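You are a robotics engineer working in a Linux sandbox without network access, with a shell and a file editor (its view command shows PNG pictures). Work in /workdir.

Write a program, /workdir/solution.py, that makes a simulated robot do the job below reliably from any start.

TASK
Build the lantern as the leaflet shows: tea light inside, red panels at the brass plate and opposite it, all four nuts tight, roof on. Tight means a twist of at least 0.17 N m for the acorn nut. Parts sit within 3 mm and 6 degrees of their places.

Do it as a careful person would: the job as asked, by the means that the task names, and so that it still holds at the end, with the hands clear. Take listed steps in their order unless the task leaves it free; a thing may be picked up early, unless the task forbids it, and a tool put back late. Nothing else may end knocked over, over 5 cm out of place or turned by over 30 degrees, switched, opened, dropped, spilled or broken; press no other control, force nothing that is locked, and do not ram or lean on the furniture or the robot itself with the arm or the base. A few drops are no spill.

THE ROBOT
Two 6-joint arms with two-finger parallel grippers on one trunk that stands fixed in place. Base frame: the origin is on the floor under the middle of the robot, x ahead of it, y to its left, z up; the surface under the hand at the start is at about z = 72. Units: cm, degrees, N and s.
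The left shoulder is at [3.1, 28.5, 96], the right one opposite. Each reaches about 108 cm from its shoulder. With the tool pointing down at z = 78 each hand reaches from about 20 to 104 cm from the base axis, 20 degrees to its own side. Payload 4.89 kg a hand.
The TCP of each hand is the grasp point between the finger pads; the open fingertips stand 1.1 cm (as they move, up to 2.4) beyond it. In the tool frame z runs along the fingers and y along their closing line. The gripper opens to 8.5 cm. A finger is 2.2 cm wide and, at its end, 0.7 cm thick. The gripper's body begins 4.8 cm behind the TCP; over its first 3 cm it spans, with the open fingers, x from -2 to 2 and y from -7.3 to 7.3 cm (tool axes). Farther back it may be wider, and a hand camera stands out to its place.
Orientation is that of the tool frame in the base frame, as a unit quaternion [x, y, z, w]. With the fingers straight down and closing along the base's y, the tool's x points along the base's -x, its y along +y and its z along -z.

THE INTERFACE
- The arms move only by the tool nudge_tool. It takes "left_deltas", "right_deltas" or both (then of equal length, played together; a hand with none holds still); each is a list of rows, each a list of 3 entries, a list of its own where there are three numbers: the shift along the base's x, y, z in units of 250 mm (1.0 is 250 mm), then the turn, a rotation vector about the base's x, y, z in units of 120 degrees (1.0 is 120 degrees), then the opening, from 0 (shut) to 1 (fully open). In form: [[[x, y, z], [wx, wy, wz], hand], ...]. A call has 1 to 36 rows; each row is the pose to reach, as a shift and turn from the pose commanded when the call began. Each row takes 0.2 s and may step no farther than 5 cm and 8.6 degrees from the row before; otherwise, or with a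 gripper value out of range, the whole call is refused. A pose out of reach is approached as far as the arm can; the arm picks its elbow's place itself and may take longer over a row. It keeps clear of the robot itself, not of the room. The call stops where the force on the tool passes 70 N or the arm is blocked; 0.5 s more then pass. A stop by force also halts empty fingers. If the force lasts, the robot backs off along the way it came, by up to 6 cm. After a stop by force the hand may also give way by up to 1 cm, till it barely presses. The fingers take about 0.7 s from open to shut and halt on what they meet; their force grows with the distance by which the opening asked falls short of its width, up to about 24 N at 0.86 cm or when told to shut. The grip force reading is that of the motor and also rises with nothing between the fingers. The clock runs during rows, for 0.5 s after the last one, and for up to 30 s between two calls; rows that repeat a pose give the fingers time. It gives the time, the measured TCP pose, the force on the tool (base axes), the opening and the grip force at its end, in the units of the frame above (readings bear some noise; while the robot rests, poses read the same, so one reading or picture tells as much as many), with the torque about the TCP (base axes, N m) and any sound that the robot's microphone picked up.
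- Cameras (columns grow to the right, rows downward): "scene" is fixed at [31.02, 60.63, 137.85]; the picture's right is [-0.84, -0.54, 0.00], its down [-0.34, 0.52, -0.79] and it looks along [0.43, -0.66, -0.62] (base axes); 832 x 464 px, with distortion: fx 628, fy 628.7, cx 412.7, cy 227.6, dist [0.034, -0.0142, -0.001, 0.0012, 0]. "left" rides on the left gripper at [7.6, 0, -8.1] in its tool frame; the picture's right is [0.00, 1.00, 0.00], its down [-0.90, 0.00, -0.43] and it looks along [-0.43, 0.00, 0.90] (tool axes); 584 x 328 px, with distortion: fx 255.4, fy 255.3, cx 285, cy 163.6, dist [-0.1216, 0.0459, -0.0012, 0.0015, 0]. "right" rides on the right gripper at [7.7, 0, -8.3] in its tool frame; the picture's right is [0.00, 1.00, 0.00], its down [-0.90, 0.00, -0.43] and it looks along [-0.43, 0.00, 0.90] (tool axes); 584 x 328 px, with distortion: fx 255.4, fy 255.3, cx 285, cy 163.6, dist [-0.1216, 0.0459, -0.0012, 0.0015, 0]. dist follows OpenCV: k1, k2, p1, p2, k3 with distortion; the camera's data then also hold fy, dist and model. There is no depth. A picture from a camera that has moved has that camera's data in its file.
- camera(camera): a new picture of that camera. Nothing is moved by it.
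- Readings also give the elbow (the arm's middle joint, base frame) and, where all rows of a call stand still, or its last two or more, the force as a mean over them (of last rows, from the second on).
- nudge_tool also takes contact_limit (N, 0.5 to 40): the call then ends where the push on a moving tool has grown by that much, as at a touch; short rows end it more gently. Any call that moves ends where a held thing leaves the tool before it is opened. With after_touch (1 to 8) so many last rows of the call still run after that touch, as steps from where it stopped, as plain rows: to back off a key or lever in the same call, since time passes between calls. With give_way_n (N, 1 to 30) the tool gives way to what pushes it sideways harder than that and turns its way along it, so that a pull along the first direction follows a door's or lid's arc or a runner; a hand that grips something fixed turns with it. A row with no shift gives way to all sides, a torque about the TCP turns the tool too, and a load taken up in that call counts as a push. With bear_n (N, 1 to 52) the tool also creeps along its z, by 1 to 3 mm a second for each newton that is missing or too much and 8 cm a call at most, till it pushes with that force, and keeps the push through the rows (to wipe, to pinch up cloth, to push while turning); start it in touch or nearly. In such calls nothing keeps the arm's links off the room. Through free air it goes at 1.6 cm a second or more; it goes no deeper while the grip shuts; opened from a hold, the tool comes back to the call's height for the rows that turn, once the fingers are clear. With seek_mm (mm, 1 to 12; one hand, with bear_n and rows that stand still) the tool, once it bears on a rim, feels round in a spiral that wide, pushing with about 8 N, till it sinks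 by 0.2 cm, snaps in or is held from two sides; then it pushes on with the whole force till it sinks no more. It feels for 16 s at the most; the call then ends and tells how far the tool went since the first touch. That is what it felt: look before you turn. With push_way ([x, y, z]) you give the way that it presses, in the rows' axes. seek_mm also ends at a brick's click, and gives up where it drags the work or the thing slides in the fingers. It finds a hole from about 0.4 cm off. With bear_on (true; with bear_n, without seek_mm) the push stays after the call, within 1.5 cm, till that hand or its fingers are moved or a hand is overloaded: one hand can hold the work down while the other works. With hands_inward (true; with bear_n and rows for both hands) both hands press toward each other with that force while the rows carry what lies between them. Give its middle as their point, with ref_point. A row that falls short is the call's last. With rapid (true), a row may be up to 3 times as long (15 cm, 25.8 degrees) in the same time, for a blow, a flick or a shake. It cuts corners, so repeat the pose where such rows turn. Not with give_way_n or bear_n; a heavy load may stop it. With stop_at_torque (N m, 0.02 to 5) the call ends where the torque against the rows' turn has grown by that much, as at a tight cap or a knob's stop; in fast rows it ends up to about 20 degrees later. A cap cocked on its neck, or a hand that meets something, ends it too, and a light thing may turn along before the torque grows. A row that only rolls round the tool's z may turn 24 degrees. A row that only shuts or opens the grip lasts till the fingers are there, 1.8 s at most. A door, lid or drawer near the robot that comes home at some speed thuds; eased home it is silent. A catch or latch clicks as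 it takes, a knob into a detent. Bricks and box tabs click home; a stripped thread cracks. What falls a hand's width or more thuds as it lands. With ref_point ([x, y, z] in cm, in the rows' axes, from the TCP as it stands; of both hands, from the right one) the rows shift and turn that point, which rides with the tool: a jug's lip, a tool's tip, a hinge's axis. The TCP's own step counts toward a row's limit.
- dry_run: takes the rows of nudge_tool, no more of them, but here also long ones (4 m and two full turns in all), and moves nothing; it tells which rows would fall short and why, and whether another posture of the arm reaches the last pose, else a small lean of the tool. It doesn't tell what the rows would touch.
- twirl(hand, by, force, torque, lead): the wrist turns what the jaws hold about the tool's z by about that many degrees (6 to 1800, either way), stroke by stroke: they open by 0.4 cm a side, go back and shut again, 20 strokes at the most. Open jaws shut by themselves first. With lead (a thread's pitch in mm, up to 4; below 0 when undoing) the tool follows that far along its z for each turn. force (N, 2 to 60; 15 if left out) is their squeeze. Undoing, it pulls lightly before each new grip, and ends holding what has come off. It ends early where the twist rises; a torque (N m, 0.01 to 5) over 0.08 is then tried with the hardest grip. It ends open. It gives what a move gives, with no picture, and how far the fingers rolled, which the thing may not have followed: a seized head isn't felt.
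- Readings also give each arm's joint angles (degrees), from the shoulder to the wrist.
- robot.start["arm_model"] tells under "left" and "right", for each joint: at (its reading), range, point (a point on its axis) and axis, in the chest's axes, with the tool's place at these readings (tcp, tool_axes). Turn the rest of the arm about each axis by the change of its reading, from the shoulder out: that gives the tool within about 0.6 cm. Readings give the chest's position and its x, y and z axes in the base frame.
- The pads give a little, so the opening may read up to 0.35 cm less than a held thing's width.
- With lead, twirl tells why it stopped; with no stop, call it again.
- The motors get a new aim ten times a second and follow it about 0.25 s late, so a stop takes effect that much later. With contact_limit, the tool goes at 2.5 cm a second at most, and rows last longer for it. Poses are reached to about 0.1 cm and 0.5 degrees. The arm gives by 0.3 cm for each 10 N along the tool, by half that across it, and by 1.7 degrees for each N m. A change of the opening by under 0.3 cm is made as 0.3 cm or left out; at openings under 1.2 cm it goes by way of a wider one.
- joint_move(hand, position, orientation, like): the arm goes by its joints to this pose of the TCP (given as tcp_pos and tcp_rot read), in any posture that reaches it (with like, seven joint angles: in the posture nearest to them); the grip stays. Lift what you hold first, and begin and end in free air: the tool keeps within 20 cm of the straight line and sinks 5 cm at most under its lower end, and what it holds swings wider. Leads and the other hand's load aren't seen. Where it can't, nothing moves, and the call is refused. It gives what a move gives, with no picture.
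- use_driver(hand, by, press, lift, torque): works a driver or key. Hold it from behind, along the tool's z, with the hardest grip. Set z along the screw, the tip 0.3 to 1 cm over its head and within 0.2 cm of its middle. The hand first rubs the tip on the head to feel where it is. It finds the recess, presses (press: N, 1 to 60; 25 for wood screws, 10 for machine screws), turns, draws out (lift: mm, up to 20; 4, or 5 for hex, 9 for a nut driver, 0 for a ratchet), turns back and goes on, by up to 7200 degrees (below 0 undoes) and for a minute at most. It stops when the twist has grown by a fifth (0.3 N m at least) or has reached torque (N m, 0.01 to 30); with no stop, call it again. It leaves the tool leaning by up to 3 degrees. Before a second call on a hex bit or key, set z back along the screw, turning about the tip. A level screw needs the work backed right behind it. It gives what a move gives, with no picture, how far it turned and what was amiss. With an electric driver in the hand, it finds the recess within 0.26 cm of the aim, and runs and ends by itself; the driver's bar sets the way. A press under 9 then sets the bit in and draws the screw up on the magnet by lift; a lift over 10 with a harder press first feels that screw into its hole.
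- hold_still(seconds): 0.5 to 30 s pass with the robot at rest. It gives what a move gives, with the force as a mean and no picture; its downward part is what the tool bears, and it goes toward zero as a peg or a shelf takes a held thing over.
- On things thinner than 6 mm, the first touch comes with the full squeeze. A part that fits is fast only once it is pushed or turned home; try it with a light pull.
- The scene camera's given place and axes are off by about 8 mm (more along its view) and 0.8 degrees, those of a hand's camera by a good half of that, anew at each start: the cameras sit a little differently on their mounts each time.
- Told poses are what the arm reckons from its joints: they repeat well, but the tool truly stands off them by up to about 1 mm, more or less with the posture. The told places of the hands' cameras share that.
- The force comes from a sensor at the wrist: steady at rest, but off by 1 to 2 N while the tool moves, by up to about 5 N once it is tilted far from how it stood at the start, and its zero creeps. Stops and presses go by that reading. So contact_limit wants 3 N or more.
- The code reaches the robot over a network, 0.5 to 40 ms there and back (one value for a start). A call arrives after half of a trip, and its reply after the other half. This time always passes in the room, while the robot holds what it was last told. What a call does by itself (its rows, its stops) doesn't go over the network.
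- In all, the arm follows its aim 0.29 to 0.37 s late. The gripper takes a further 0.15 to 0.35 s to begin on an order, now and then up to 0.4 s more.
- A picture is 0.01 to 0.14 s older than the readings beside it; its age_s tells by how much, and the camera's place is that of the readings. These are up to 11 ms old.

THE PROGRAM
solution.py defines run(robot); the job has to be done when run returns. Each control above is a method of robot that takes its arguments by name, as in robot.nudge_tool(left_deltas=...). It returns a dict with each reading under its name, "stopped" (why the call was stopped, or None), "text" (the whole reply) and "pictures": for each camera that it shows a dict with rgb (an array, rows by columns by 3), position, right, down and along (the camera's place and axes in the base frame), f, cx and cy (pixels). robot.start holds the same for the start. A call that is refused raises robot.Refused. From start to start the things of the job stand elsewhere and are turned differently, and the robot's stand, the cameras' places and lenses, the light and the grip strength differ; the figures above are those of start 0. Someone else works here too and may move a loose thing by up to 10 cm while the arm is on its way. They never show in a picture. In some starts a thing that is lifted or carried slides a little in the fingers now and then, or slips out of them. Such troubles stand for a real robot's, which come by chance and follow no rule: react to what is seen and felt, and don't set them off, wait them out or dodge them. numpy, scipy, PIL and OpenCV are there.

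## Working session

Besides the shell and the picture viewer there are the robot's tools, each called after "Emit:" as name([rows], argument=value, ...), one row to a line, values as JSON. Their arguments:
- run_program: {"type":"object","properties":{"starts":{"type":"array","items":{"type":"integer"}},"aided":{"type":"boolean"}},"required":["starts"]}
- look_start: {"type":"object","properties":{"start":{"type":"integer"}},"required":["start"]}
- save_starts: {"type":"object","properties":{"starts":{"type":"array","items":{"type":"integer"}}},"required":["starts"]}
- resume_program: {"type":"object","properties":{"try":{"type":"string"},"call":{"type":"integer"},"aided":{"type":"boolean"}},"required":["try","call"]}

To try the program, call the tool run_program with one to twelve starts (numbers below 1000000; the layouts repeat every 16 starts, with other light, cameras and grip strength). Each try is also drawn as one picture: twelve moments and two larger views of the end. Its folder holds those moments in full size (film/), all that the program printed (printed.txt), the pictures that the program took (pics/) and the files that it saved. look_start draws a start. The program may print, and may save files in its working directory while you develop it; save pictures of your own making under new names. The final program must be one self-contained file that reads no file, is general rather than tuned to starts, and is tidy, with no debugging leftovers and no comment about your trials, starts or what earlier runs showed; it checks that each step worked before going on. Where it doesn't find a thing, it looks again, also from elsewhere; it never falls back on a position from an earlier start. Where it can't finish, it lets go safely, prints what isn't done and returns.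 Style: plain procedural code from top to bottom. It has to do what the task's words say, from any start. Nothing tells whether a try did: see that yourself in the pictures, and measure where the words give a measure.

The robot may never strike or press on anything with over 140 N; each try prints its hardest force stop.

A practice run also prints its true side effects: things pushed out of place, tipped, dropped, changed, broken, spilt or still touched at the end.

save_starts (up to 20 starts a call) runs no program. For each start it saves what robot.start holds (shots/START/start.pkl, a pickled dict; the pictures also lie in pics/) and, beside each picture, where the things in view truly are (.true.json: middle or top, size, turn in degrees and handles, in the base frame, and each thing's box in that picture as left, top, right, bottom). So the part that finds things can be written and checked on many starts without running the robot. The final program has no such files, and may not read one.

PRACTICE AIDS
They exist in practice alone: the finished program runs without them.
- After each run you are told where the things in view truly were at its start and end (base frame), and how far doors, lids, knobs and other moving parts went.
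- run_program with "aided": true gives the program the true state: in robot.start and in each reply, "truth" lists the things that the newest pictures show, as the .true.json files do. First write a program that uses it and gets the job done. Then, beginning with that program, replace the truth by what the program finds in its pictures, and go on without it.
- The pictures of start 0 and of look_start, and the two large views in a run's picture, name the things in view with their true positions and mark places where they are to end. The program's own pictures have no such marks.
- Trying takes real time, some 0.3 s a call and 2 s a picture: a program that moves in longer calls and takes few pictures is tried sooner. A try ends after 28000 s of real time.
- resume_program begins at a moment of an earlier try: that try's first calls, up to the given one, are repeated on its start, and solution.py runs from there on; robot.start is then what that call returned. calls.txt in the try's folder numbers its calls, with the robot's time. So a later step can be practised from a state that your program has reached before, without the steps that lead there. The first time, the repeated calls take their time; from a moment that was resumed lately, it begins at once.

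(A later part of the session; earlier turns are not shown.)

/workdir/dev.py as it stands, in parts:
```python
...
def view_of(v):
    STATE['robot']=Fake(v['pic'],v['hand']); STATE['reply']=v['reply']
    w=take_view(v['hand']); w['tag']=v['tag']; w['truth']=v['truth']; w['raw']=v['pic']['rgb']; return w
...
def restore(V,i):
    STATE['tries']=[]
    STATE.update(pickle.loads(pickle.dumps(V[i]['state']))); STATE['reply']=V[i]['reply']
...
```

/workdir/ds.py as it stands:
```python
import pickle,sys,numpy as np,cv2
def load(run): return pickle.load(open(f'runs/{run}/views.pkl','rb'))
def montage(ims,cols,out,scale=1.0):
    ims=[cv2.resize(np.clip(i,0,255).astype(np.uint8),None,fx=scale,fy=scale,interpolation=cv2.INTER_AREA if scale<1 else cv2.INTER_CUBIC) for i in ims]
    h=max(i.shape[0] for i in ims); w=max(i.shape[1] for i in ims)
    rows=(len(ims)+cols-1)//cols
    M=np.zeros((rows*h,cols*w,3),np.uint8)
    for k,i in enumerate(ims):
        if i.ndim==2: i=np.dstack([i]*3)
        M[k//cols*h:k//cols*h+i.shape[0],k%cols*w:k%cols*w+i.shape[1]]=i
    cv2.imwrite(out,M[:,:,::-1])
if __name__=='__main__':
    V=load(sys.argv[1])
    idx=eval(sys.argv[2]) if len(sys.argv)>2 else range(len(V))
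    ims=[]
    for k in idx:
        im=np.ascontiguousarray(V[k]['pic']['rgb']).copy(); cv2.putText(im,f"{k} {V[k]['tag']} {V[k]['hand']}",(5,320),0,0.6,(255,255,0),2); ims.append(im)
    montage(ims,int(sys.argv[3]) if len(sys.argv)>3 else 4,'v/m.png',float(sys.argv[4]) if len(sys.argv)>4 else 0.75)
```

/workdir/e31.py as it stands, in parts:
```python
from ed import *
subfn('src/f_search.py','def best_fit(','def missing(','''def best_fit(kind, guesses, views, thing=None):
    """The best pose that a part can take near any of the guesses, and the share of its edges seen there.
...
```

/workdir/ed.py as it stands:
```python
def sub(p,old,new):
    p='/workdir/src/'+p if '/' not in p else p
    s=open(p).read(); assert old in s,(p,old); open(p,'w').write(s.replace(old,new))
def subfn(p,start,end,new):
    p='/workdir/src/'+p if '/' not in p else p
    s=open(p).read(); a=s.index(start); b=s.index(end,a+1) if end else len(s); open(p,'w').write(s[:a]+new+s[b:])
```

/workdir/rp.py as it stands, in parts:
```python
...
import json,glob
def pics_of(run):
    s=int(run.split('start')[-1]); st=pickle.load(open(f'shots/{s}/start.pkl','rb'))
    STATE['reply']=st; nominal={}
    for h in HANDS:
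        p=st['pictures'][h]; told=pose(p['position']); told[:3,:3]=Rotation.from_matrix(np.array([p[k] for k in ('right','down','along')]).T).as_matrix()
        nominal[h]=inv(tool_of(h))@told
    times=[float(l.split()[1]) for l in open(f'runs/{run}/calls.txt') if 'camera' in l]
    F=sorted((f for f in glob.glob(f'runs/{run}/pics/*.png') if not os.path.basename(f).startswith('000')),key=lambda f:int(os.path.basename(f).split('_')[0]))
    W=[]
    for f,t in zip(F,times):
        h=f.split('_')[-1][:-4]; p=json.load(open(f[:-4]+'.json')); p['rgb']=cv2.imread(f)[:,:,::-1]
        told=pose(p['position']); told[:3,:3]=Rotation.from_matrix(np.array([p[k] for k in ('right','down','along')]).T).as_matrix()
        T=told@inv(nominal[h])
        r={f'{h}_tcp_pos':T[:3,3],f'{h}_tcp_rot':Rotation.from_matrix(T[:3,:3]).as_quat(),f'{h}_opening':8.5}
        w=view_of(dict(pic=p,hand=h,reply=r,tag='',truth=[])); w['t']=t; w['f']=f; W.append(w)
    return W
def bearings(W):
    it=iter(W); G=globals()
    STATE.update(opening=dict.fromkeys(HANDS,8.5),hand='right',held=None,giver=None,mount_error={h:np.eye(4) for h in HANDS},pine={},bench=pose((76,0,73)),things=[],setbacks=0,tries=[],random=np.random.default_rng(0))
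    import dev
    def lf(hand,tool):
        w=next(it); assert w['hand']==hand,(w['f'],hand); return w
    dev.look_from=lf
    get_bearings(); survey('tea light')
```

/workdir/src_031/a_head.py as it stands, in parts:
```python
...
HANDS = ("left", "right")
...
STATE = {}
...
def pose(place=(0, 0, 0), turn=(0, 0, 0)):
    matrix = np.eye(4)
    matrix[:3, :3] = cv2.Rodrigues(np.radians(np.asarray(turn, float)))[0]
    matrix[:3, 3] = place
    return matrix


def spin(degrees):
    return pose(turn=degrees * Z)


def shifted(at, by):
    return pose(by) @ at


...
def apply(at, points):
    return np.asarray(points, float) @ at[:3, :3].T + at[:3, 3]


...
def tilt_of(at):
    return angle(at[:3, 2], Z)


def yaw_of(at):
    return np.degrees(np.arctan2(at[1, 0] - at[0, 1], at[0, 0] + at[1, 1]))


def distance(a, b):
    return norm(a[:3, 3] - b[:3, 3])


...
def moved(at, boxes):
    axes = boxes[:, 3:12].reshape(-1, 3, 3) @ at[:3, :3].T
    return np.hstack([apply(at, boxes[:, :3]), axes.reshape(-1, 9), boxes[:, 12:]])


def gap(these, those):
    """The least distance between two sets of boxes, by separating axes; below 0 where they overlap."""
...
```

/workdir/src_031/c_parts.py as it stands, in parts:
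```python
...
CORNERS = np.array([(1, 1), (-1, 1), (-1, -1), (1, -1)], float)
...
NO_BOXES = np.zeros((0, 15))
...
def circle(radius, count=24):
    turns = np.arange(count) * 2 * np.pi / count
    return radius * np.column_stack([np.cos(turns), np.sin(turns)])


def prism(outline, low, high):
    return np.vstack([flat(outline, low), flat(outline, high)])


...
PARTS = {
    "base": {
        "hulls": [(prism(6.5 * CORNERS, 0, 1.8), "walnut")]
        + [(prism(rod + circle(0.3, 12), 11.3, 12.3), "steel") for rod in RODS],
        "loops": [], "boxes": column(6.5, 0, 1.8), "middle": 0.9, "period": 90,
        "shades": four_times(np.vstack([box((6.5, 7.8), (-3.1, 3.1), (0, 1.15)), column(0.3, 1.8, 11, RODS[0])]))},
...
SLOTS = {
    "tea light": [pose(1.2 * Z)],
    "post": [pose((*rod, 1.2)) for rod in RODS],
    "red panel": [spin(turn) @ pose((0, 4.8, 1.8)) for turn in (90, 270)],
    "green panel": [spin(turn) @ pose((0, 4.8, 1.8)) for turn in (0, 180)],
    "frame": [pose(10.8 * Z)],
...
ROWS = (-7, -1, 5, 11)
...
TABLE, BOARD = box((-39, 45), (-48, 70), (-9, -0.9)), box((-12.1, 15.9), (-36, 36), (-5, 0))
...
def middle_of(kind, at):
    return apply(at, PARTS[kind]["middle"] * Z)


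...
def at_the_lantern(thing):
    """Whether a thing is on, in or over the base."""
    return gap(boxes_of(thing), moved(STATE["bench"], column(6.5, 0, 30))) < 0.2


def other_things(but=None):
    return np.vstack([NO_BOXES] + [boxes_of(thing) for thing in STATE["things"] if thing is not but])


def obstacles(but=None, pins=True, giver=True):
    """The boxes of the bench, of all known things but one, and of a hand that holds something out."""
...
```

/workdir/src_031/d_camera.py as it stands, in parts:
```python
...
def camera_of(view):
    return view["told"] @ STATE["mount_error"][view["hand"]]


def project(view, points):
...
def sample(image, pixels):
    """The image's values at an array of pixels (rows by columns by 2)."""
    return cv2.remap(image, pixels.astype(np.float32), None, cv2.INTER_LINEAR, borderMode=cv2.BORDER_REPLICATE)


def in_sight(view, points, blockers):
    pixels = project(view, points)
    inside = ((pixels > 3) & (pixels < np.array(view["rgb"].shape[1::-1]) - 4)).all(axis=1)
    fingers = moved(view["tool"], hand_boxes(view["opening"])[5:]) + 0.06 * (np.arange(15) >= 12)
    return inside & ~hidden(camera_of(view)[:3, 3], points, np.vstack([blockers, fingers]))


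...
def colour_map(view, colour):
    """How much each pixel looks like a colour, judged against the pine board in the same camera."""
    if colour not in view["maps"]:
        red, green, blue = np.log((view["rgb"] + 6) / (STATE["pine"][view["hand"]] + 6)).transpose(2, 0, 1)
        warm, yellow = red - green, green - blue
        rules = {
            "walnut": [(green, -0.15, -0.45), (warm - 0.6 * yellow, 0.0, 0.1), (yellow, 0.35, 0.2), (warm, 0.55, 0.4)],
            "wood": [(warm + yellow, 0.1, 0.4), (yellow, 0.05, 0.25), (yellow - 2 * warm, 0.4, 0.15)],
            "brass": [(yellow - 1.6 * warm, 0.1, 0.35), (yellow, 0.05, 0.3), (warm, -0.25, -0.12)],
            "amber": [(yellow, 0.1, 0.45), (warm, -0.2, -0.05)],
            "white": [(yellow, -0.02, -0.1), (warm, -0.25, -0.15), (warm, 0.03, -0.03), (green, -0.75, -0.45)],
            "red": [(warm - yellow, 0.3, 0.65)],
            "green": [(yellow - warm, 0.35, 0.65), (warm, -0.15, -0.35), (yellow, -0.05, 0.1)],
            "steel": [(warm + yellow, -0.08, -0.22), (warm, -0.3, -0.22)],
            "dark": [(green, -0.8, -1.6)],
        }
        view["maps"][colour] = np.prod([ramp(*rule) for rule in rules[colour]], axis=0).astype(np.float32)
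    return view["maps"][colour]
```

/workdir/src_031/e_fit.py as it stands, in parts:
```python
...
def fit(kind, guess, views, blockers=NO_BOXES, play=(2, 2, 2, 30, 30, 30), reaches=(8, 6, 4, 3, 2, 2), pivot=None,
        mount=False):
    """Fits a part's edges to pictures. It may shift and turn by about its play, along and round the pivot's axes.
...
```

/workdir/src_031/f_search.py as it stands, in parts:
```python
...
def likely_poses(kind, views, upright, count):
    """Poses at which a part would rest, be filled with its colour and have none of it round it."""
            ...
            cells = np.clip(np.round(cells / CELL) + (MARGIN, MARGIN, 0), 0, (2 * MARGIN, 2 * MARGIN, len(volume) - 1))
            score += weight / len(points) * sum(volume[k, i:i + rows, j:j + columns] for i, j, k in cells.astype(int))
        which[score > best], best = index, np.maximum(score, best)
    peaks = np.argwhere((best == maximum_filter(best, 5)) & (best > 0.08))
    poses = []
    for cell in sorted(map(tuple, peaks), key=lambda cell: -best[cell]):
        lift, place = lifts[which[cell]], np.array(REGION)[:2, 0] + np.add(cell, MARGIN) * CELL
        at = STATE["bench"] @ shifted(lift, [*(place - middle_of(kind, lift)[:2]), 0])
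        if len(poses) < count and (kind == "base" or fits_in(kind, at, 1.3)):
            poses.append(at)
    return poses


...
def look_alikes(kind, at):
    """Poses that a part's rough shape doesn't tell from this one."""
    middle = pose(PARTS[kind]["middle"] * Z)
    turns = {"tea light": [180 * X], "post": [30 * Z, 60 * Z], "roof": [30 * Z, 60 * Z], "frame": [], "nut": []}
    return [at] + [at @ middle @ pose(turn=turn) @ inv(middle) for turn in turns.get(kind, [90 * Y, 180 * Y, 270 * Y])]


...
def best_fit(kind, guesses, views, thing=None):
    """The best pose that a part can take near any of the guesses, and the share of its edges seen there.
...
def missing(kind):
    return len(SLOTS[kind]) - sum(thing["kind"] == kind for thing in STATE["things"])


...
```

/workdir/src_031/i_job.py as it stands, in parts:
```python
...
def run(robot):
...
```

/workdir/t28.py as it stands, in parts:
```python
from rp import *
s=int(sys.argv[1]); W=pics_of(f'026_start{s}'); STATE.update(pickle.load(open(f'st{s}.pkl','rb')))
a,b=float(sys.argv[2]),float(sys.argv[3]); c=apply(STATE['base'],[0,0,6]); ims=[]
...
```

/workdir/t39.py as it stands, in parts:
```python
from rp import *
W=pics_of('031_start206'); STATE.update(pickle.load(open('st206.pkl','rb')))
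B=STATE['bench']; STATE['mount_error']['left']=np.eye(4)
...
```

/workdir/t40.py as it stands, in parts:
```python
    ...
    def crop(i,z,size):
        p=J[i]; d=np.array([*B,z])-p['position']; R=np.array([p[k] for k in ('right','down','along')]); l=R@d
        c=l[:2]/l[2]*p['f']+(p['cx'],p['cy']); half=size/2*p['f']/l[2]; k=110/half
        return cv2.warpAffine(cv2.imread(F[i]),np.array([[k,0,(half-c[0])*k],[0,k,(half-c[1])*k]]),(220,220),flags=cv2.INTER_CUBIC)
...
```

```bash
cd /workdir && nproc && cat > t41.py <<'EOF'
"""calibration + first survey replay on unaided runs"""
from rp import *
import dev
from multiprocessing import Pool
BASE={0:(76,1.8),6:(76,1.8),10:(76,1.8),1:(71,6.8),2:(71,-8.2),3:(76,6.8),4:(71,1.8),11:(71,1.8),5:(81,6.8),14:(81,6.8),15:(81,6.8),7:(81,11.8),8:(81,11.8),9:(76,-8.2),12:(86,6.8),13:(71,11.8)}
_fit=dev.fit; _bf=dev.best_fit
def one(run):
    s=int(run.split('start')[-1]); out=[str(s)]; W=pics_of(run,36); Q={}
    def fit2(kind,*a,**k):
        r=_fit(kind,*a,**k)
        if k.get('mount'): out.append(f"{a[1][0]['hand'][0]} q{r[1]:.2f} e{(r[0][:3,3]-(*BASE[s%16],72.9)).round(2)} y{yaw_of(r[0]):.1f}")
        return r
    def bf(kind,*a,**k):
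        r=_bf(kind,*a,**k); Q[id(r[0])]=r; return r
    dev.fit=fit2; dev.best_fit=bf
    if len(sys.argv)>1 and sys.argv[1]=='cal': import rp; rp.survey=lambda k:0
    try: bearings(W)
    except (Trouble,StopIteration,AssertionError) as e: out.append(repr(e))
    if STATE['things']:
        out.append(' '.join(f"{k[:3]}:{min([Q[id(t['at'])][1] for t in STATE['things'] if t['kind']==k],default=0):.2f}{'!'*missing(k)}" for k in SLOTS))
        pickle.dump({k:v for k,v in STATE.items() if k not in('robot',)},open(f'/tmp/st{s}.pkl','wb'))
    return ' | '.join(out)
if __name__=='__main__':
    runs=[f'026_start{s}' for s in range(100,110)]+[f'031_start{s}' for s in range(200,210)]
    with Pool(os.cpu_count()) as p:
        for l in p.imap(one,runs): print(l,flush=True)
EOF
sed -i 's/^def pics_of(run):/def pics_of(run,most=None):/; s/for f,t in zip(F,times):/for f,t in zip(F[:most],times):/' rp.py; export OMP_NUM_THREADS=1 OPENBLAS_NUM_THREADS=1; time python3 t41.py
```

```text
2
100 | r q0.79 e[-0.11  0.    0.  ] y0.0 | l q0.79 e[-0.01  0.12  0.01] y0.0 | tea:0.83 pos:0.62 red:0.74 gre:0.61 fra:0.79 nut:0.84 roo:0.86
101 | r q0.77 e[ 0.03 -0.03 -0.  ] y-0.1 | l q0.77 e[ 0.1  -0.07  0.02] y-0.1 | tea:0.96 pos:0.72 red:0.80 gre:0.67 fra:0.83 nut:0.90 roo:0.87
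102 | r q0.75 e[-0.03 -0.09 -0.12] y0.1 | l q0.78 e[ 0.15  0.02 -0.01] y0.1 | tea:0.82 pos:0.62 red:0.71 gre:0.60 fra:0.83 nut:0.82 roo:0.86
103 | r q0.74 e[ 0.04 -0.04  0.  ] y-0.1 | l q0.71 e[-0.07 -0.05 -0.01] y0.2 | tea:0.89 pos:0.63 red:0.78 gre:0.62 fra:0.74 nut:0.91 roo:0.92
104 | r q0.76 e[-0.08 -0.01  0.02] y-0.0 | l q0.77 e[-0.08  0.09 -0.01] y-0.1 | tea:0.93 pos:0.73 red:0.81 gre:0.65 fra:0.82 nut:0.82 roo:0.87
105 | r q0.81 e[0.07 0.03 0.01] y0.1 | l q0.78 e[ 0.04 -0.06  0.01] y0.1 | tea:0.91 pos:0.70 red:0.78 gre:0.63 fra:0.82 nut:0.87 roo:0.87
106 | r q0.82 e[-0.02 -0.02  0.07] y0.0 | l q0.82 e[-0.03  0.04  0.02] y-0.1 | tea:0.90 pos:0.65 red:0.74 gre:0.62 fra:0.81 nut:0.89 roo:0.86
107 | r q0.78 e[ 0.05 -0.05  0.05] y0.1 | l q0.79 e[ 0.06 -0.12  0.03] y-0.1 | tea:0.89 pos:0.68 red:0.76 gre:0.67 fra:0.79 nut:0.92 roo:0.84
108 | r q0.73 e[-0.09 -0.   -0.02] y-0.0 | l q0.77 e[-0.05  0.02 -0.01] y-0.0 | tea:0.97 pos:0.67 red:0.78 gre:0.67 fra:0.79 nut:0.92 roo:0.89
109 | r q0.75 e[ 0.1  -0.01  0.09] y0.0 | l q0.79 e[ 0.03 -0.08 -0.03] y0.0 | tea:0.81 pos:0.67 red:0.44 gre:0.63 fra:0.78 nut:0.76 roo:0.85
200 | r q0.75 e[ 0.03 -0.05 -0.04] y-0.2 | l q0.77 e[0.14 0.04 0.03] y-0.1 | tea:0.89 pos:0.60 red:0.75 gre:0.58 fra:0.79 nut:0.66 roo:0.83
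201 | r q0.79 e[-0.02  0.01 -0.16] y-0.0 | l q0.78 e[ 0.07 -0.02 -0.02] y0.1 | tea:0.87 pos:0.60 red:0.69 gre:0.56 fra:0.79 nut:0.87 roo:0.86
202 | r q0.81 e[-0.   -0.05 -0.02] y-0.1 | l q0.81 e[ 0.06 -0.01 -0.03] y0.1 | tea:0.88 pos:0.69 red:0.77 gre:0.66 fra:0.85 nut:0.87 roo:0.83
203 | r q0.79 e[-0.03 -0.09  0.01] y-0.1 | l q0.80 e[-0.04  0.   -0.03] y-0.1 | tea:0.92 pos:0.68! red:0.73 gre:0.65 fra:0.81 nut:0.93 roo:0.83
204 | r q0.75 e[-0.07 -0.01  0.01] y-0.1 | l q0.73 e[-0.02  0.01  0.05] y-0.0 | tea:0.94 pos:0.67 red:0.78 gre:0.68 fra:0.83 nut:0.89 roo:0.87
205 | r q0.75 e[-0.04  0.02 -0.06] y-0.0 | l q0.79 e[-0.03 -0.13 -0.07] y-0.1 | tea:0.90 pos:0.61 red:0.73 gre:0.58 fra:0.79 nut:0.73 roo:0.85
206 | r q0.74 e[-0.05 -0.08  0.05] y-0.0 | l q0.52 e[ 0.16 -0.12  0.39] y1.0 | l q0.52 e[ 0.17 -0.13  0.34] y0.9 | Trouble("the left camera's pictures of the base don't agree")
207 | r q0.79 e[ 0.   -0.14 -0.02] y-0.1 | l q0.75 e[-0.07  0.   -0.04] y-0.1 | tea:0.91 pos:0.73 red:0.78 gre:0.70 fra:0.81 nut:0.86 roo:0.86
208 | r q0.78 e[-0.01 -0.08  0.03] y0.1 | l q0.78 e[-0.18 -0.02 -0.12] y0.0 | tea:0.85 pos:0.70 red:0.76 gre:0.68 fra:0.78 nut:0.74 roo:0.81
209 | r q0.77 e[-0.07  0.05  0.11] y0.1 | l q0.78 e[-0.01  0.04 -0.04] y-0.1 | tea:0.92 pos:0.66! red:0.72 gre:0.66 fra:0.83 nut:0.92 roo:0.89
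real	5m27.901s
user	10m22.699s
sys	0m3.140s
```

```bash
cd /workdir && cat > t42.py <<'EOF'
from rp import *
runs=[f'026_start{s}' for s in range(100,110)]+[f'031_start{s}' for s in range(200,210)]
side=np.vstack([apply(spin(t),[(6.5,y,z) for y in (-5.5,-4.5,4.5,5.5) for z in (.6,1.0)]) for t in (0,90,180,270)]); N=np.repeat([apply(spin(t),X) for t in (0,90,180,270)],8,0)
near=np.vstack([apply(spin(t),[(6.85,y,0) for y in (-5.5,-4.5,4.5,5.5)]) for t in (0,90,180,270)]); N2=np.repeat([apply(spin(t),X) for t in (0,90,180,270)],4,0)
for run in runs:
    s=int(run[-3:]); W=pics_of(run,19); STATE.update(pickle.load(open(f'/tmp/st{s}.pkl' if s!=206 else 'st206.pkl','rb')))
    if s==206: STATE['mount_error']['left']=np.eye(4)
    B=STATE['bench']; out=[]
    for h in HANDS:
      for PP,NN in ((side,N),(near,N2)):
        L=[]
        for w in W:
            if w['hand']!=h: continue
            P=apply(B,PP); e=camera_of(w)[:3,3]-P; ok=((e/norm(e,axis=1)[:,None]*NN).sum(1)>.4)&in_sight(w,P,NO_BOXES)
            if ok.any(): L.append(np.log((sample(w['rgb'],project(w,P[ok])[None])[0]+6)/(STATE['pine'][h]+6)))
        L=np.vstack(L); g,wa,ye=L[:,1],L[:,0]-L[:,1],L[:,1]-L[:,2]
        out.append(f"g{np.percentile(g,20):.2f}/{np.percentile(g,80):.2f} w{np.median(wa):.2f} y{np.median(ye):.2f}/{np.percentile(ye,85):.2f}")
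    print(s,' | '.join(out))
EOF
python3 t42.py
```

```text
100 g-1.76/-1.60 w0.34 y0.30/0.33 | g-0.79/-0.69 w0.09 y0.13/0.14 | g-1.82/-1.50 w0.35 y0.29/0.33 | g-1.01/-0.56 w0.11 y0.16/0.19
101 g-1.77/-1.53 w0.36 y0.34/0.37 | g-0.77/-0.62 w0.09 y0.13/0.20 | g-1.67/-1.49 w0.33 y0.28/0.35 | g-0.84/-0.68 w0.10 y0.13/0.18
102 g-1.63/-1.40 w0.34 y0.33/0.38 | g-0.84/-0.47 w0.09 y0.15/0.20 | g-1.84/-1.48 w0.39 y0.41/0.45 | g-1.25/-0.71 w0.15 y0.22/0.29
103 g-1.67/-1.52 w0.35 y0.27/0.32 | g-0.74/-0.60 w0.09 y0.13/0.18 | g-1.90/-1.63 w0.34 y0.28/0.36 | g-0.86/-0.69 w0.10 y0.17/0.19
104 g-1.81/-1.50 w0.36 y0.31/0.35 | g-0.78/-0.54 w0.10 y0.15/0.19 | g-1.86/-1.62 w0.35 y0.29/0.36 | g-0.91/-0.66 w0.11 y0.17/0.21
105 g-1.67/-1.44 w0.36 y0.30/0.33 | g-0.66/-0.51 w0.10 y0.14/0.15 | g-1.92/-1.64 w0.37 y0.33/0.38 | g-1.01/-0.66 w0.10 y0.15/0.19
106 g-1.67/-1.51 w0.35 y0.34/0.36 | g-0.74/-0.57 w0.10 y0.15/0.18 | g-1.92/-1.56 w0.33 y0.31/0.36 | g-1.02/-0.65 w0.10 y0.15/0.19
107 g-1.86/-1.64 w0.35 y0.29/0.33 | g-0.88/-0.69 w0.08 y0.12/0.18 | g-1.82/-1.56 w0.35 y0.28/0.35 | g-0.98/-0.65 w0.11 y0.15/0.18
108 g-1.70/-1.44 w0.37 y0.34/0.37 | g-0.77/-0.52 w0.10 y0.16/0.19 | g-1.76/-1.52 w0.37 y0.34/0.42 | g-0.70/-0.58 w0.09 y0.14/0.22
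109 g-1.69/-1.47 w0.34 y0.28/0.35 | g-0.74/-0.54 w0.09 y0.12/0.15 | g-1.88/-1.78 w0.35 y0.25/0.33 | g-0.79/-0.73 w0.09 y0.15/0.17
200 g-1.68/-1.51 w0.36 y0.33/0.37 | g-0.70/-0.55 w0.10 y0.16/0.19 | g-1.85/-1.60 w0.35 y0.30/0.32 | g-1.14/-0.82 w0.13 y0.19/0.22
201 g-1.86/-1.63 w0.37 y0.30/0.32 | g-0.82/-0.70 w0.09 y0.15/0.16 | g-1.96/-1.53 w0.36 y0.30/0.40 | g-1.25/-0.77 w0.11 y0.16/0.20
202 g-1.87/-1.65 w0.36 y0.33/0.37 | g-0.95/-0.67 w0.11 y0.13/0.19 | g-1.87/-1.55 w0.35 y0.30/0.35 | g-1.02/-0.58 w0.11 y0.16/0.21
203 g-1.74/-1.51 w0.36 y0.30/0.35 | g-0.75/-0.57 w0.10 y0.15/0.18 | g-1.86/-1.50 w0.34 y0.30/0.33 | g-1.08/-0.58 w0.11 y0.15/0.18
204 g-1.79/-1.48 w0.38 y0.35/0.41 | g-0.77/-0.50 w0.09 y0.13/0.19 | g-1.74/-1.55 w0.36 y0.33/0.40 | g-0.79/-0.63 w0.09 y0.12/0.19
205 g-1.70/-1.53 w0.35 y0.34/0.38 | g-0.72/-0.61 w0.09 y0.16/0.19 | g-1.90/-1.50 w0.35 y0.29/0.33 | g-0.88/-0.74 w0.12 y0.18/0.19
206 g-1.76/-1.26 w0.39 y0.41/0.50 | g-0.66/-0.60 w0.14 y0.19/0.21 | g-1.73/-1.50 w0.37 y0.36/0.39 | g-0.64/-0.56 w0.09 y0.14/0.16
207 g-1.71/-1.48 w0.39 y0.41/0.45 | g-0.72/-0.53 w0.12 y0.19/0.24 | g-1.70/-1.44 w0.36 y0.36/0.44 | g-0.58/-0.53 w0.10 y0.16/0.17
208 g-1.91/-1.73 w0.35 y0.29/0.36 | g-0.94/-0.77 w0.10 y0.17/0.21 | g-2.05/-1.45 w0.32 y0.28/0.35 | g-1.02/-0.69 w0.11 y0.17/0.17
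209 g-1.74/-1.51 w0.34 y0.34/0.37 | g-0.74/-0.62 w0.10 y0.19/0.19 | g-2.01/-1.61 w0.35 y0.33/0.36 | g-1.10/-0.70 w0.11 y0.19/0.23
```

```bash
cd /workdir && python3 - <<'EOF'
from ed import *
sub('d_camera.py','''            "walnut": [(green, -0.15, -0.45), (warm - 0.6 * yellow, 0.0, 0.1), (yellow, 0.35, 0.2), (warm, 0.55, 0.4)],
''','''            "walnut": [(green, -0.15, -0.45), (warm - 0.6 * yellow, 0.0, 0.1), (yellow - 0.5 * shade, 0.35, 0.2),
                       (warm - 0.1 * shade, 0.55, 0.4)],
''')
sub('d_camera.py','''        warm, yellow = red - green, green - blue
''','''        warm, yellow, shade = red - green, green - blue, np.maximum(-0.85 - green, 0)
''')
EOF
export OMP_NUM_THREADS=1 OPENBLAS_NUM_THREADS=1; mkdir -p stk; cp /tmp/st[12]*.pkl stk/; time python3 t41.py cal
```

```text
100 | r q0.83 e[-0.11 -0.    0.02] y0.0 | l q0.81 e[-0.    0.12  0.03] y0.0
101 | r q0.79 e[ 0.04 -0.03  0.01] y-0.1 | l q0.81 e[ 0.1  -0.06  0.03] y-0.0
102 | r q0.84 e[-0.03 -0.09 -0.1 ] y0.1 | l q0.80 e[0.16 0.02 0.  ] y0.1
103 | r q0.77 e[ 0.04 -0.05  0.02] y-0.1 | l q0.73 e[-0.06 -0.04  0.01] y0.2
104 | r q0.80 e[-0.07 -0.02  0.03] y-0.0 | l q0.81 e[-0.08  0.09  0.  ] y-0.0
105 | r q0.83 e[0.07 0.03 0.03] y0.1 | l q0.81 e[ 0.05 -0.07  0.02] y0.1
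106 | r q0.85 e[-0.01 -0.02  0.08] y0.0 | l q0.85 e[-0.02  0.04  0.04] y-0.1
107 | r q0.80 e[ 0.05 -0.04  0.06] y0.1 | l q0.83 e[ 0.06 -0.12  0.03] y-0.1
108 | r q0.78 e[-0.08 -0.01 -0.01] y-0.0 | l q0.81 e[-0.05  0.01 -0.01] y0.0
109 | r q0.76 e[ 0.1  -0.01  0.1 ] y0.0 | l q0.83 e[ 0.04 -0.08 -0.01] y0.0
200 | r q0.78 e[ 0.03 -0.06 -0.02] y-0.2 | l q0.79 e[0.15 0.05 0.05] y-0.1
201 | r q0.82 e[-0.02  0.02 -0.14] y-0.0 | l q0.80 e[ 0.07 -0.02 -0.01] y0.1
202 | r q0.85 e[-0.   -0.06 -0.01] y-0.1 | l q0.85 e[ 0.06 -0.01 -0.02] y0.1
203 | r q0.82 e[-0.03 -0.09  0.03] y-0.1 | l q0.82 e[-0.03  0.01 -0.  ] y-0.1
204 | r q0.79 e[-0.06 -0.02  0.02] y-0.1 | l q0.78 e[-0.02  0.    0.05] y0.0
205 | r q0.79 e[-0.04  0.02 -0.05] y-0.1 | l q0.82 e[-0.03 -0.13 -0.05] y-0.0
206 | r q0.79 e[-0.05 -0.08  0.06] y-0.0 | l q0.85 e[ 0.07 -0.04  0.08] y0.0
207 | r q0.84 e[ 0.   -0.14 -0.01] y-0.1 | l q0.84 e[-0.07 -0.   -0.02] y-0.1
208 | r q0.82 e[-0.01 -0.09  0.04] y0.1 | l q0.83 e[-0.18 -0.02 -0.1 ] y0.1
209 | r q0.84 e[-0.07  0.05  0.12] y0.0 | l q0.83 e[-0.    0.04 -0.02] y-0.1
real	0m15.806s
user	0m29.466s
sys	0m1.228s
```

```bash
cd /workdir && cat > t43.py <<'EOF'
from rp import *
import dev
runs=[f'026_start{s}' for s in range(100,110)]+[f'031_start{s}' for s in range(200,210) if s!=206]
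D={}
for run in runs:
    s=int(run[-3:]); W=pics_of(run,29)[19:]; STATE.update(pickle.load(open(f'stk/st{s}.pkl','rb')))
    for th in STATE['things']:
        k,at=th['kind'],th['at']; C,col=PARTS[k]['hulls'][0]
        for w in W:
            if not in_sight(w,apply(at,C),obstacles(th)[2:]).mean()>.7: continue
            m=np.zeros(w['rgb'].shape[:2],np.uint8); cv2.fillConvexPoly(m,cv2.convexHull(np.round(project(w,apply(at,C))).astype(np.int32)),1)
            e1=cv2.erode(m,np.ones((5,5))); ring=(e1-cv2.erode(m,np.ones((7,7))))>0
            if ring.sum()<10: continue
            L=np.log((w['rgb'][ring]+6)/(STATE['pine'][w['hand']]+6))
            D.setdefault(k,{}).setdefault((s,w['hand'][0]),[]).append(np.column_stack([L[:,1],L[:,0]-L[:,1],L[:,1]-L[:,2],colour_map(w,col)[ring]]))
for k,d in D.items():
    m={key:np.vstack(v)[:,3].mean() for key,v in d.items()}; o=sorted(m,key=m.get)
    A=np.vstack([np.vstack(v) for v in d.values()]); bad=A[A[:,3]<.4]
    print(k,'median share',np.median(list(m.values())).round(2),'worst',[(x,round(float(m[x]),2)) for x in o[:3]])
    print('   all g,w,y 5/50/95',*np.percentile(A[:,:3],[5,50,95],axis=0).T.round(2),' bad',*np.percentile(bad[:,:3],[25,50,75],axis=0).T.round(2))
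for s in (203,209):
    STATE.update(pickle.load(open(f'stk/st{s}.pkl','rb'))); W=pics_of(f'031_start{s}',29)[19:]
    P=[apply(inv(STATE['bench']),t['at'][:3,3]).round(1) for t in STATE['things'] if t['kind']=='post']; print(s,P)
    print([apply(inv(STATE['bench']),a[:3,3]).round(1) for a in likely_poses('post',W,True,4)])
    for x in ROWS:
        if min(abs(p[0]-x) for p in P)>1:
            at,q=best_fit('post',[STATE['bench']@pose((x,15,0))],W); print('  direct',x,q)
    for a in likely_poses('post',W,True,4):
        at,q=best_fit('post',look_alikes('post',a),W); print('  ',apply(inv(STATE['bench']),at[:3,3]).round(1),tilt_of(at).round(),round(q,2))
EOF
time python3 t43.py
```

```text
frame median share 0.93 worst [((108, 'r'), 0.84), ((103, 'r'), 0.85), ((201, 'r'), 0.89)]
   all g,w,y 5/50/95 [-1.33 -0.7  -0.31] [0.01 0.18 0.28] [-0.18 -0.    0.15]  bad [-1.56 -0.25 -0.21] [-0.04 -0.    0.02] [-0.19 -0.15 -0.09]
roof median share 0.94 worst [((200, 'l'), 0.84), ((104, 'r'), 0.9), ((201, 'r'), 0.9)]
   all g,w,y 5/50/95 [-1.21 -0.95 -0.57] [0.35 0.76 0.92] [-0.23 -0.16  0.09]  bad [-0.61 -0.25 -0.08] [0.11 0.17 0.3 ] [0.1  0.16 0.2 ]
red panel median share 0.73 worst [((109, 'r'), 0.56), ((109, 'l'), 0.62), ((200, 'l'), 0.71)]
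   all g,w,y 5/50/95 [-1.75 -1.17 -0.68] [0.07 0.71 0.99] [-0.18 -0.    0.36]  bad [-1.35 -1.05 -0.84] [0.14 0.38 0.52] [0.21 0.29 0.34]
green panel median share 0.66 worst [((201, 'l'), 0.59), ((100, 'l'), 0.59), ((205, 'l'), 0.62)]
   all g,w,y 5/50/95 [-1.37 -0.82 -0.31] [-0.67 -0.46  0.27] [0.07 0.32 0.45]  bad [-1.03 -0.86 -0.74] [-0.01  0.21  0.25] [0.26 0.36 0.41]
post median share 0.8 worst [((103, 'l'), 0.65), ((200, 'l'), 0.68), ((109, 'l'), 0.68)]
   all g,w,y 5/50/95 [-1.2  -0.59  0.  ] [0.07 0.22 0.34] [0.02 0.33 0.55]  bad [-0.19 -0.09 -0.01] [0.07 0.09 0.1 ] [0.03 0.09 0.14]
tea light median share 0.93 worst [((207, 'l'), 0.76), ((205, 'l'), 0.84), ((208, 'l'), 0.84)]
   all g,w,y 5/50/95 [-0.28  0.22  0.36] [-0.14 -0.1  -0.04] [-0.22 -0.19 -0.08]  bad [-0.16 -0.04  0.05] [-0.01  0.02  0.06] [-0.    0.14  0.32]
nut median share 0.94 worst [((102, 'l'), 0.8), ((100, 'l'), 0.83), ((208, 'l'), 0.84)]
   all g,w,y 5/50/95 [-0.96 -0.64 -0.02] [0.01 0.21 0.31] [0.31 0.83 1.17]  bad [-0.68 -0.    0.15] [-0.02  0.01  0.08] [0.17 0.21 0.26]
203 [array([-7., 15.,  0.]), array([-1., 15.,  0.]), array([ 5., 15.,  0.])]
[array([10.5, 15. , -0.9]), array([ 1.5, 24.5,  0. ]), array([-28. , -42.5,   0. ]), array([ 8. , 24. , -0.9])]
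  direct 11 0.7501633913973845
   [10.5 15.  -0.9] 0.0 0.0
   [ 0.6 24.5  1.8] 0.0 0.17
   [-28.3 -42.6   0. ] 0.0 0.12
   [ 8.  24.  -0.9] 0.0 0.0
209 [array([10.9, 15. ,  0. ]), array([-7.1, 15. ,  0. ]), array([-1.2, 15. ,  0.2])]
[array([ 4.5, 15. , -0.9]), array([ 1.5, 24.5, -0.9]), array([20. , -9. ,  1.2]), array([-4. , 24.5, -0.9])]
  direct 5 0.670725805728714
   [ 4.5 15.  -0.9] 0.0 0.0
   [ 1.  24.7 -0. ] 0.0 0.15
   [20.  -9.   1.2] 0.0 0.0
   [-4.6 24.3  0. ] 0.0 0.14
real	0m18.141s
user	0m19.817s
sys	0m0.524s
```

```bash
cd /workdir && python3 - <<'EOF'
from ed import *
sub('f_search.py','''        if len(poses) < count and (kind''','''        if gap(moved(at, PARTS[kind]["boxes"]), moved(STATE["bench"], BOARD)) < -0.85:
            at = shifted(at, 0.9 * Z)
        if len(poses) < count and (kind''')
EOF
python3 t43.py | tail -14 | grep -v direct; cat > t44.py <<'EOF'
from rp import *
ims=[]
for s in (204,205):
    W=pics_of(f'031_start{s}'); STATE.update(pickle.load(open(f'stk/st{s}.pkl','rb')))
    first=W[19]['tool']
    for i in range(30,len(W)):
        if W[i]['hand']=='left' and distance(W[i]['tool'],first)<1:
            print(s,i,W[i]['t'])
            for j in (i-2,i-1):
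                w=W[j]; im=np.ascontiguousarray(w['raw'][:,:,::-1])
                for t in STATE['things']:
                    if t['kind'] in ('roof','nut'):
                        p=project(w,middle_of(t['kind'],t['at'])[None])[0]; cv2.circle(im,tuple(p.astype(int).tolist()),4,(255,255,0),1)
                ims.append(im)
cv2.imwrite('v/a.png',np.vstack([np.hstack(ims[i:i+2]) for i in range(0,len(ims),2)]))
EOF
python3 t44.py
```

```text
203 [array([-7., 15.,  0.]), array([-1., 15.,  0.]), array([ 5., 15.,  0.])]
[array([10.5, 15. ,  0. ]), array([ 1.5, 24.5,  0. ]), array([-28. , -42.5,   0. ]), array([ 8., 24.,  0.])]
   [11. 15.  0.] 0.0 0.75
   [ 0.6 24.5  1.8] 0.0 0.17
   [-28.3 -42.6   0. ] 0.0 0.12
   [ 8.9 24.1 -0. ] 0.0 0.16
209 [array([10.9, 15. ,  0. ]), array([-7.1, 15. ,  0. ]), array([-1.2, 15. ,  0.2])]
[array([ 4.5, 15. , -0. ]), array([ 1.5, 24.5, -0. ]), array([20. , -9. ,  1.2]), array([-4. , 24.5, -0. ])]
   [ 4.8 15.   0.3] 0.0 0.67
   [ 0.6 24.4  1.8] 0.0 0.16
   [20.  -9.   1.2] 0.0 0.0
   [-4.6 24.3  0. ] 0.0 0.15
204 123 1732.5
205 108 1225.7
```

View /workdir/v/a.png

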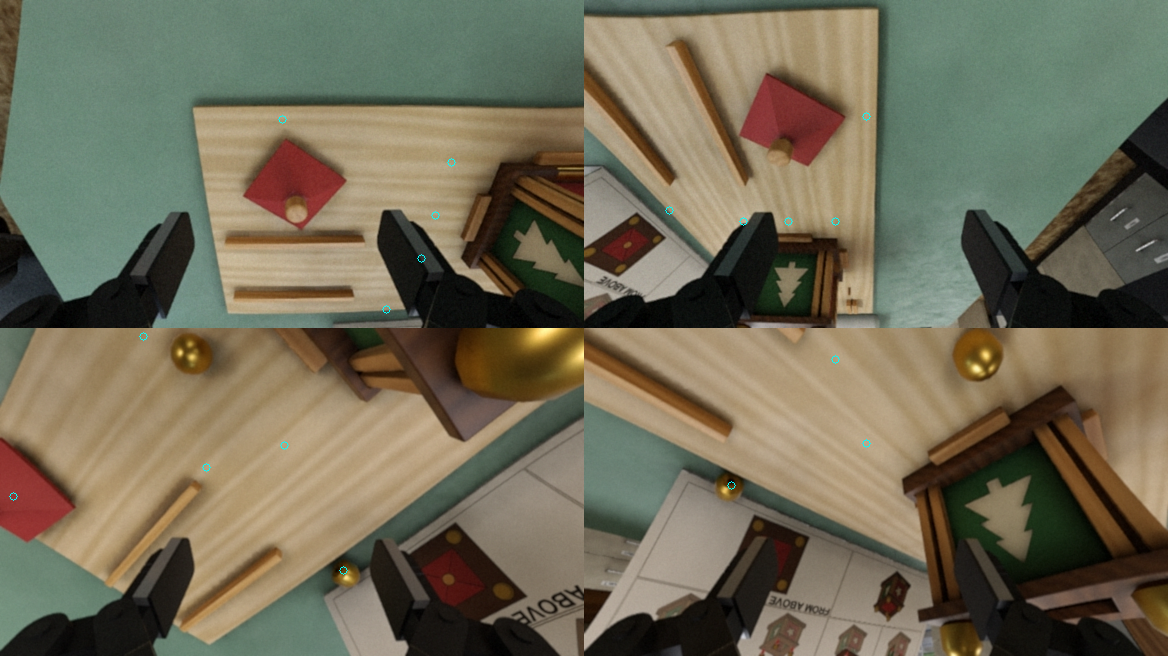

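```bash
cd /workdir && cat > t45.py <<'EOF'
from dev import *
import dev
new=dev.colour_map; G=dict(vars(dev)); exec(open('src_031/d_camera.py').read(),G); old=G['colour_map']
R={}
for run in ('029_start103','029_start124','029_start104','029_start112','029_start125','022_start48','022_start55','022_start60'):
    V=load(run)
    for i,v in enumerate(V):
        if v['tag']=='line_up':
            restore(V,i); th=STATE['held'][1] if STATE['held'] else None
            if th is None: continue
            th=min((t for t in STATE['things'] if t['kind']==th['kind']),key=lambda t:distance(t['at'],th['at']))
            w=view_of(v); at=w['tool']@th['in_hand']
            if not at_the_lantern({'kind':th['kind'],'at':at}): continue
            res=[]
            for f in (old,new):
                dev.colour_map=f; w['maps']={}
                bl=np.vstack([moved(at,PARTS[th['kind']]['boxes']),other_things(th)])
                b,q=fit('base',STATE['base'],[w],bl,(0.1,0.1,0.01,0,0,0.7),(4,3,2,2)); res.append((b,q))
                if th['kind']=='frame':
                    a,q=fit('frame',at,[w],obstacles(th)[2:],(0.05,0.2,0.5,0.3,1,.5),pivot=at@pose(th['grip']['point'])); print(run,'held frame',a[:3,3],round(yaw_of(a),2),round(q,2))
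            R.setdefault(th['kind'],[]).append((res[0][1],res[1][1],distance(res[0][0],res[1][0]),distance(res[0][0],STATE['base']),distance(res[1][0],STATE['base'])))
for k,r in R.items(): print(k,len(r),'mean q old,new, diff, shift old,new',np.mean(r,0),'max',np.max(r,0)[2:])
EOF
time python3 t45.py
```

```text
029_start103 held frame [80.98 11.83 87.73] -0.0 0.57
029_start103 held frame [80.96 11.85 87.76] -0.02 0.52
029_start124 held frame [86.05  6.94 87.74] -0.14 0.59
029_start124 held frame [86.05  6.94 87.75] -0.11 0.58
029_start104 held frame [80.97 11.91 87.68] 0.39 0.55
029_start104 held frame [80.96 11.91 87.68] 0.41 0.52
029_start112 held frame [76.08  1.8  87.24] 0.11 0.61
029_start112 held frame [76.07  1.8  87.26] 0.13 0.55
029_start125 held frame [70.98 11.94 87.64] -0.09 0.61
029_start125 held frame [70.98 11.94 87.66] -0.13 0.54
022_start48 held frame [76.    1.83 87.69] -0.13 0.66
022_start48 held frame [76.    1.83 87.71] -0.06 0.54
022_start48 held frame [76.03  1.82 87.76] -0.13 0.61
022_start48 held frame [76.03  1.82 87.76] -0.15 0.53
022_start55 held frame [81.07 11.9  87.79] -0.19 0.62
022_start55 held frame [81.06 11.9  87.79] -0.21 0.56
022_start60 held frame [86.03  6.68 87.82] 0.11 0.63
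022_start60 held frame [86.03  6.68 87.83] 0.11 0.61
tea light 4 mean q old,new, diff, shift old,new [0.76 0.76 0.   0.07 0.07] max [0.   0.13 0.13]
post 32 mean q old,new, diff, shift old,new [0.76 0.77 0.   0.03 0.03] max [0.   0.08 0.08]
red panel 11 mean q old,new, diff, shift old,new [0.72 0.72 0.   0.03 0.03] max [0.   0.05 0.05]
green panel 8 mean q old,new, diff, shift old,new [0.76 0.76 0.   0.02 0.02] max [0.   0.04 0.04]
frame 9 mean q old,new, diff, shift old,new [0.65 0.66 0.   0.05 0.05] max [0.01 0.06 0.06]
roof 6 mean q old,new, diff, shift old,new [0.64 0.65 0.   0.04 0.04] max [0.01 0.07 0.07]
nut 21 mean q old,new, diff, shift old,new [0.49 0.52 0.   0.05 0.05] max [0.03 0.13 0.13]
real	0m4.811s
user	0m4.174s
sys	0m0.662s
```

```bash
cd /workdir && cat > t46.py <<'EOF'
from dev import *
import dev,glob
new=dev.colour_map; G=dict(vars(dev)); exec(open('src_031/d_camera.py').read(),G); old=G['colour_map']
for run in sorted(os.path.basename(os.path.dirname(f)) for f in glob.glob('runs/02[2-9]*/views.pkl')):
    L=[l for l in open(f'runs/{run}/log.txt') if 'inspected frame' in l]
    if not L: continue
    V=load(run); out=[run]
    for l in L[:3]:
        i=int(l.split(' v')[1].split(']')[0]); restore(V,i-1); W=[view_of(V[j]) for j in (i-2,i-1)]
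        th=[t for t in STATE['things'] if t['kind']=='frame'][0]; T=[t for w in W for t in w['truth'] if t['name']=='top frame'][0]
        for f in (old,new):
            dev.colour_map=f
            for w in W: w['maps']={}
            at,q=best_fit('frame',[th['at']],W,th); out.append(f"q{q:.2f} e{norm(middle_of('frame',at)-T['centre']):.2f}")
        out.append(f"z{T['centre'][2]} |")
    print(*out)
EOF
time python3 t46.py
```

```text
022_start12 q0.86 e0.09 q0.84 e0.09 z74.5 | q0.66 e0.08 q0.58 e0.07 z84.1 |
022_start4 q0.88 e0.05 q0.87 e0.05 z74.5 | q0.79 e0.06 q0.75 e0.06 z75.1 | q0.60 e0.07 q0.57 e0.07 z84.1 |
022_start48 q0.86 e0.10 q0.83 e0.10 z74.5 | q0.69 e0.12 q0.63 e0.12 z84.5 | q0.74 e0.09 q0.68 e0.09 z84.1 |
022_start55 q0.73 e0.04 q0.71 e0.04 z74.5 | q0.69 e0.07 q0.63 e0.07 z84.1 |
022_start56 q0.84 e0.05 q0.81 e0.05 z74.5 | q0.74 e0.09 q0.68 e0.08 z84.1 |
022_start60 q0.87 e0.06 q0.84 e0.06 z74.5 | q0.66 e0.03 q0.61 e0.03 z84.1 |
022_start61 q0.77 e0.13 q0.80 e0.13 z74.5 | q0.74 e0.10 q0.68 e0.10 z84.1 |
024_start12 q0.90 e0.05 q0.85 e0.05 z74.5 | q0.62 e0.06 q0.56 e0.06 z84.1 |
024_start48 q0.84 e0.11 q0.83 e0.12 z74.5 | q0.62 e0.06 q0.55 e0.06 z84.1 |
025_start71 q0.77 e0.12 q0.76 e0.12 z74.5 | q0.60 e0.06 q0.57 e0.07 z84.1 |
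025_start75 q0.91 e0.06 q0.88 e0.06 z74.5 | q0.88 e0.13 q0.87 e0.13 z74.5 | q0.74 e0.08 q0.73 e0.08 z75.3 |
025_start9 q0.86 e0.12 q0.85 e0.12 z74.5 | q0.59 e0.13 q0.54 e0.13 z84.1 |
029_start103 q0.88 e0.05 q0.86 e0.05 z74.5 | q0.72 e0.09 q0.65 e0.09 z84.1 |
029_start104 q0.88 e0.08 q0.86 e0.08 z74.5 | q0.60 e0.11 q0.58 e0.11 z84.1 |
029_start112 q0.87 e0.06 q0.85 e0.06 z74.5 | q0.63 e0.11 q0.59 e0.11 z84.1 |
029_start124 q0.82 e0.10 q0.80 e0.10 z74.5 | q0.67 e0.12 q0.59 e0.12 z84.1 |
029_start125 q0.81 e0.12 q0.79 e0.13 z74.5 | q0.62 e0.08 q0.57 e0.07 z84.1 |
real	0m10.553s
user	0m9.655s
sys	0m0.675s
```

```bash
cd /workdir && python3 - <<'EOF'
from ed import *
sub('d_camera.py','''            "walnut": [(green, -0.15, -0.45), (warm - 0.6 * yellow, 0.0, 0.1), (yellow - 0.5 * shade, 0.35, 0.2),
                       (warm - 0.1 * shade, 0.55, 0.4)],
''','''            "walnut": [*brown, (yellow, 0.35, 0.2), (warm, 0.55, 0.4)],
            "lit or shaded walnut": [*brown, (yellow - 0.5 * shade, 0.35, 0.2), (warm - 0.1 * shade, 0.55, 0.4)],
''')
sub('d_camera.py','''        rules = {
''','''        brown = [(green, -0.15, -0.45), (warm - 0.6 * yellow, 0.0, 0.1)]
        rules = {
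''')
sub('c_parts.py','''[(prism(6.5 * CORNERS, 0, 1.8), "walnut")]''','''[(prism(6.5 * CORNERS, 0, 1.8), "lit or shaded walnut")]''')
EOF
export OMP_NUM_THREADS=1 OPENBLAS_NUM_THREADS=1; python3 t41.py cal | cut -c1-100 | sed -n '1p;4p;13p;17p;20p'
cat > t47.py <<'EOF'
from rp import *
W=pics_of('031_start209'); STATE.update(pickle.load(open('stk/st209.pkl','rb'))); B=STATE['base']; STATE['things']=[]
w=[w for w in W if 500<w['t']<950 and in_sight(w,apply(B,[2.5*Z]),NO_BOXES)[0]][-12:]
cv2.imwrite('v/a.png',np.hstack([crop(x,apply(B,5*Z),22,220)[:,:,::-1] for x in w[::2]])); print([x['t'] for x in w[::2]])
EOF
python3 t47.py; ./build.sh final; awk 'length>120{print FILENAME": "FNR}' solution.py; grep -c DEV solution.py; cp solution.py final_032.py; rm -rf src_032; cp -r src src_032
```

```text
100 | r q0.83 e[-0.11 -0.    0.02] y0.0 | l q0.81 e[-0.    0.12  0.03] y0.0
103 | r q0.77 e[ 0.04 -0.05  0.02] y-0.1 | l q0.73 e[-0.06 -0.04  0.01] y0.2
202 | r q0.85 e[-0.   -0.06 -0.01] y-0.1 | l q0.85 e[ 0.06 -0.01 -0.02] y0.1
206 | r q0.79 e[-0.05 -0.08  0.06] y-0.0 | l q0.85 e[ 0.07 -0.04  0.08] y0.0
209 | r q0.84 e[-0.07  0.05  0.12] y0.0 | l q0.83 e[-0.    0.04 -0.02] y-0.1
[684.1, 712.6, 724.5, 768.2, 781.0, 786.1]
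0
```

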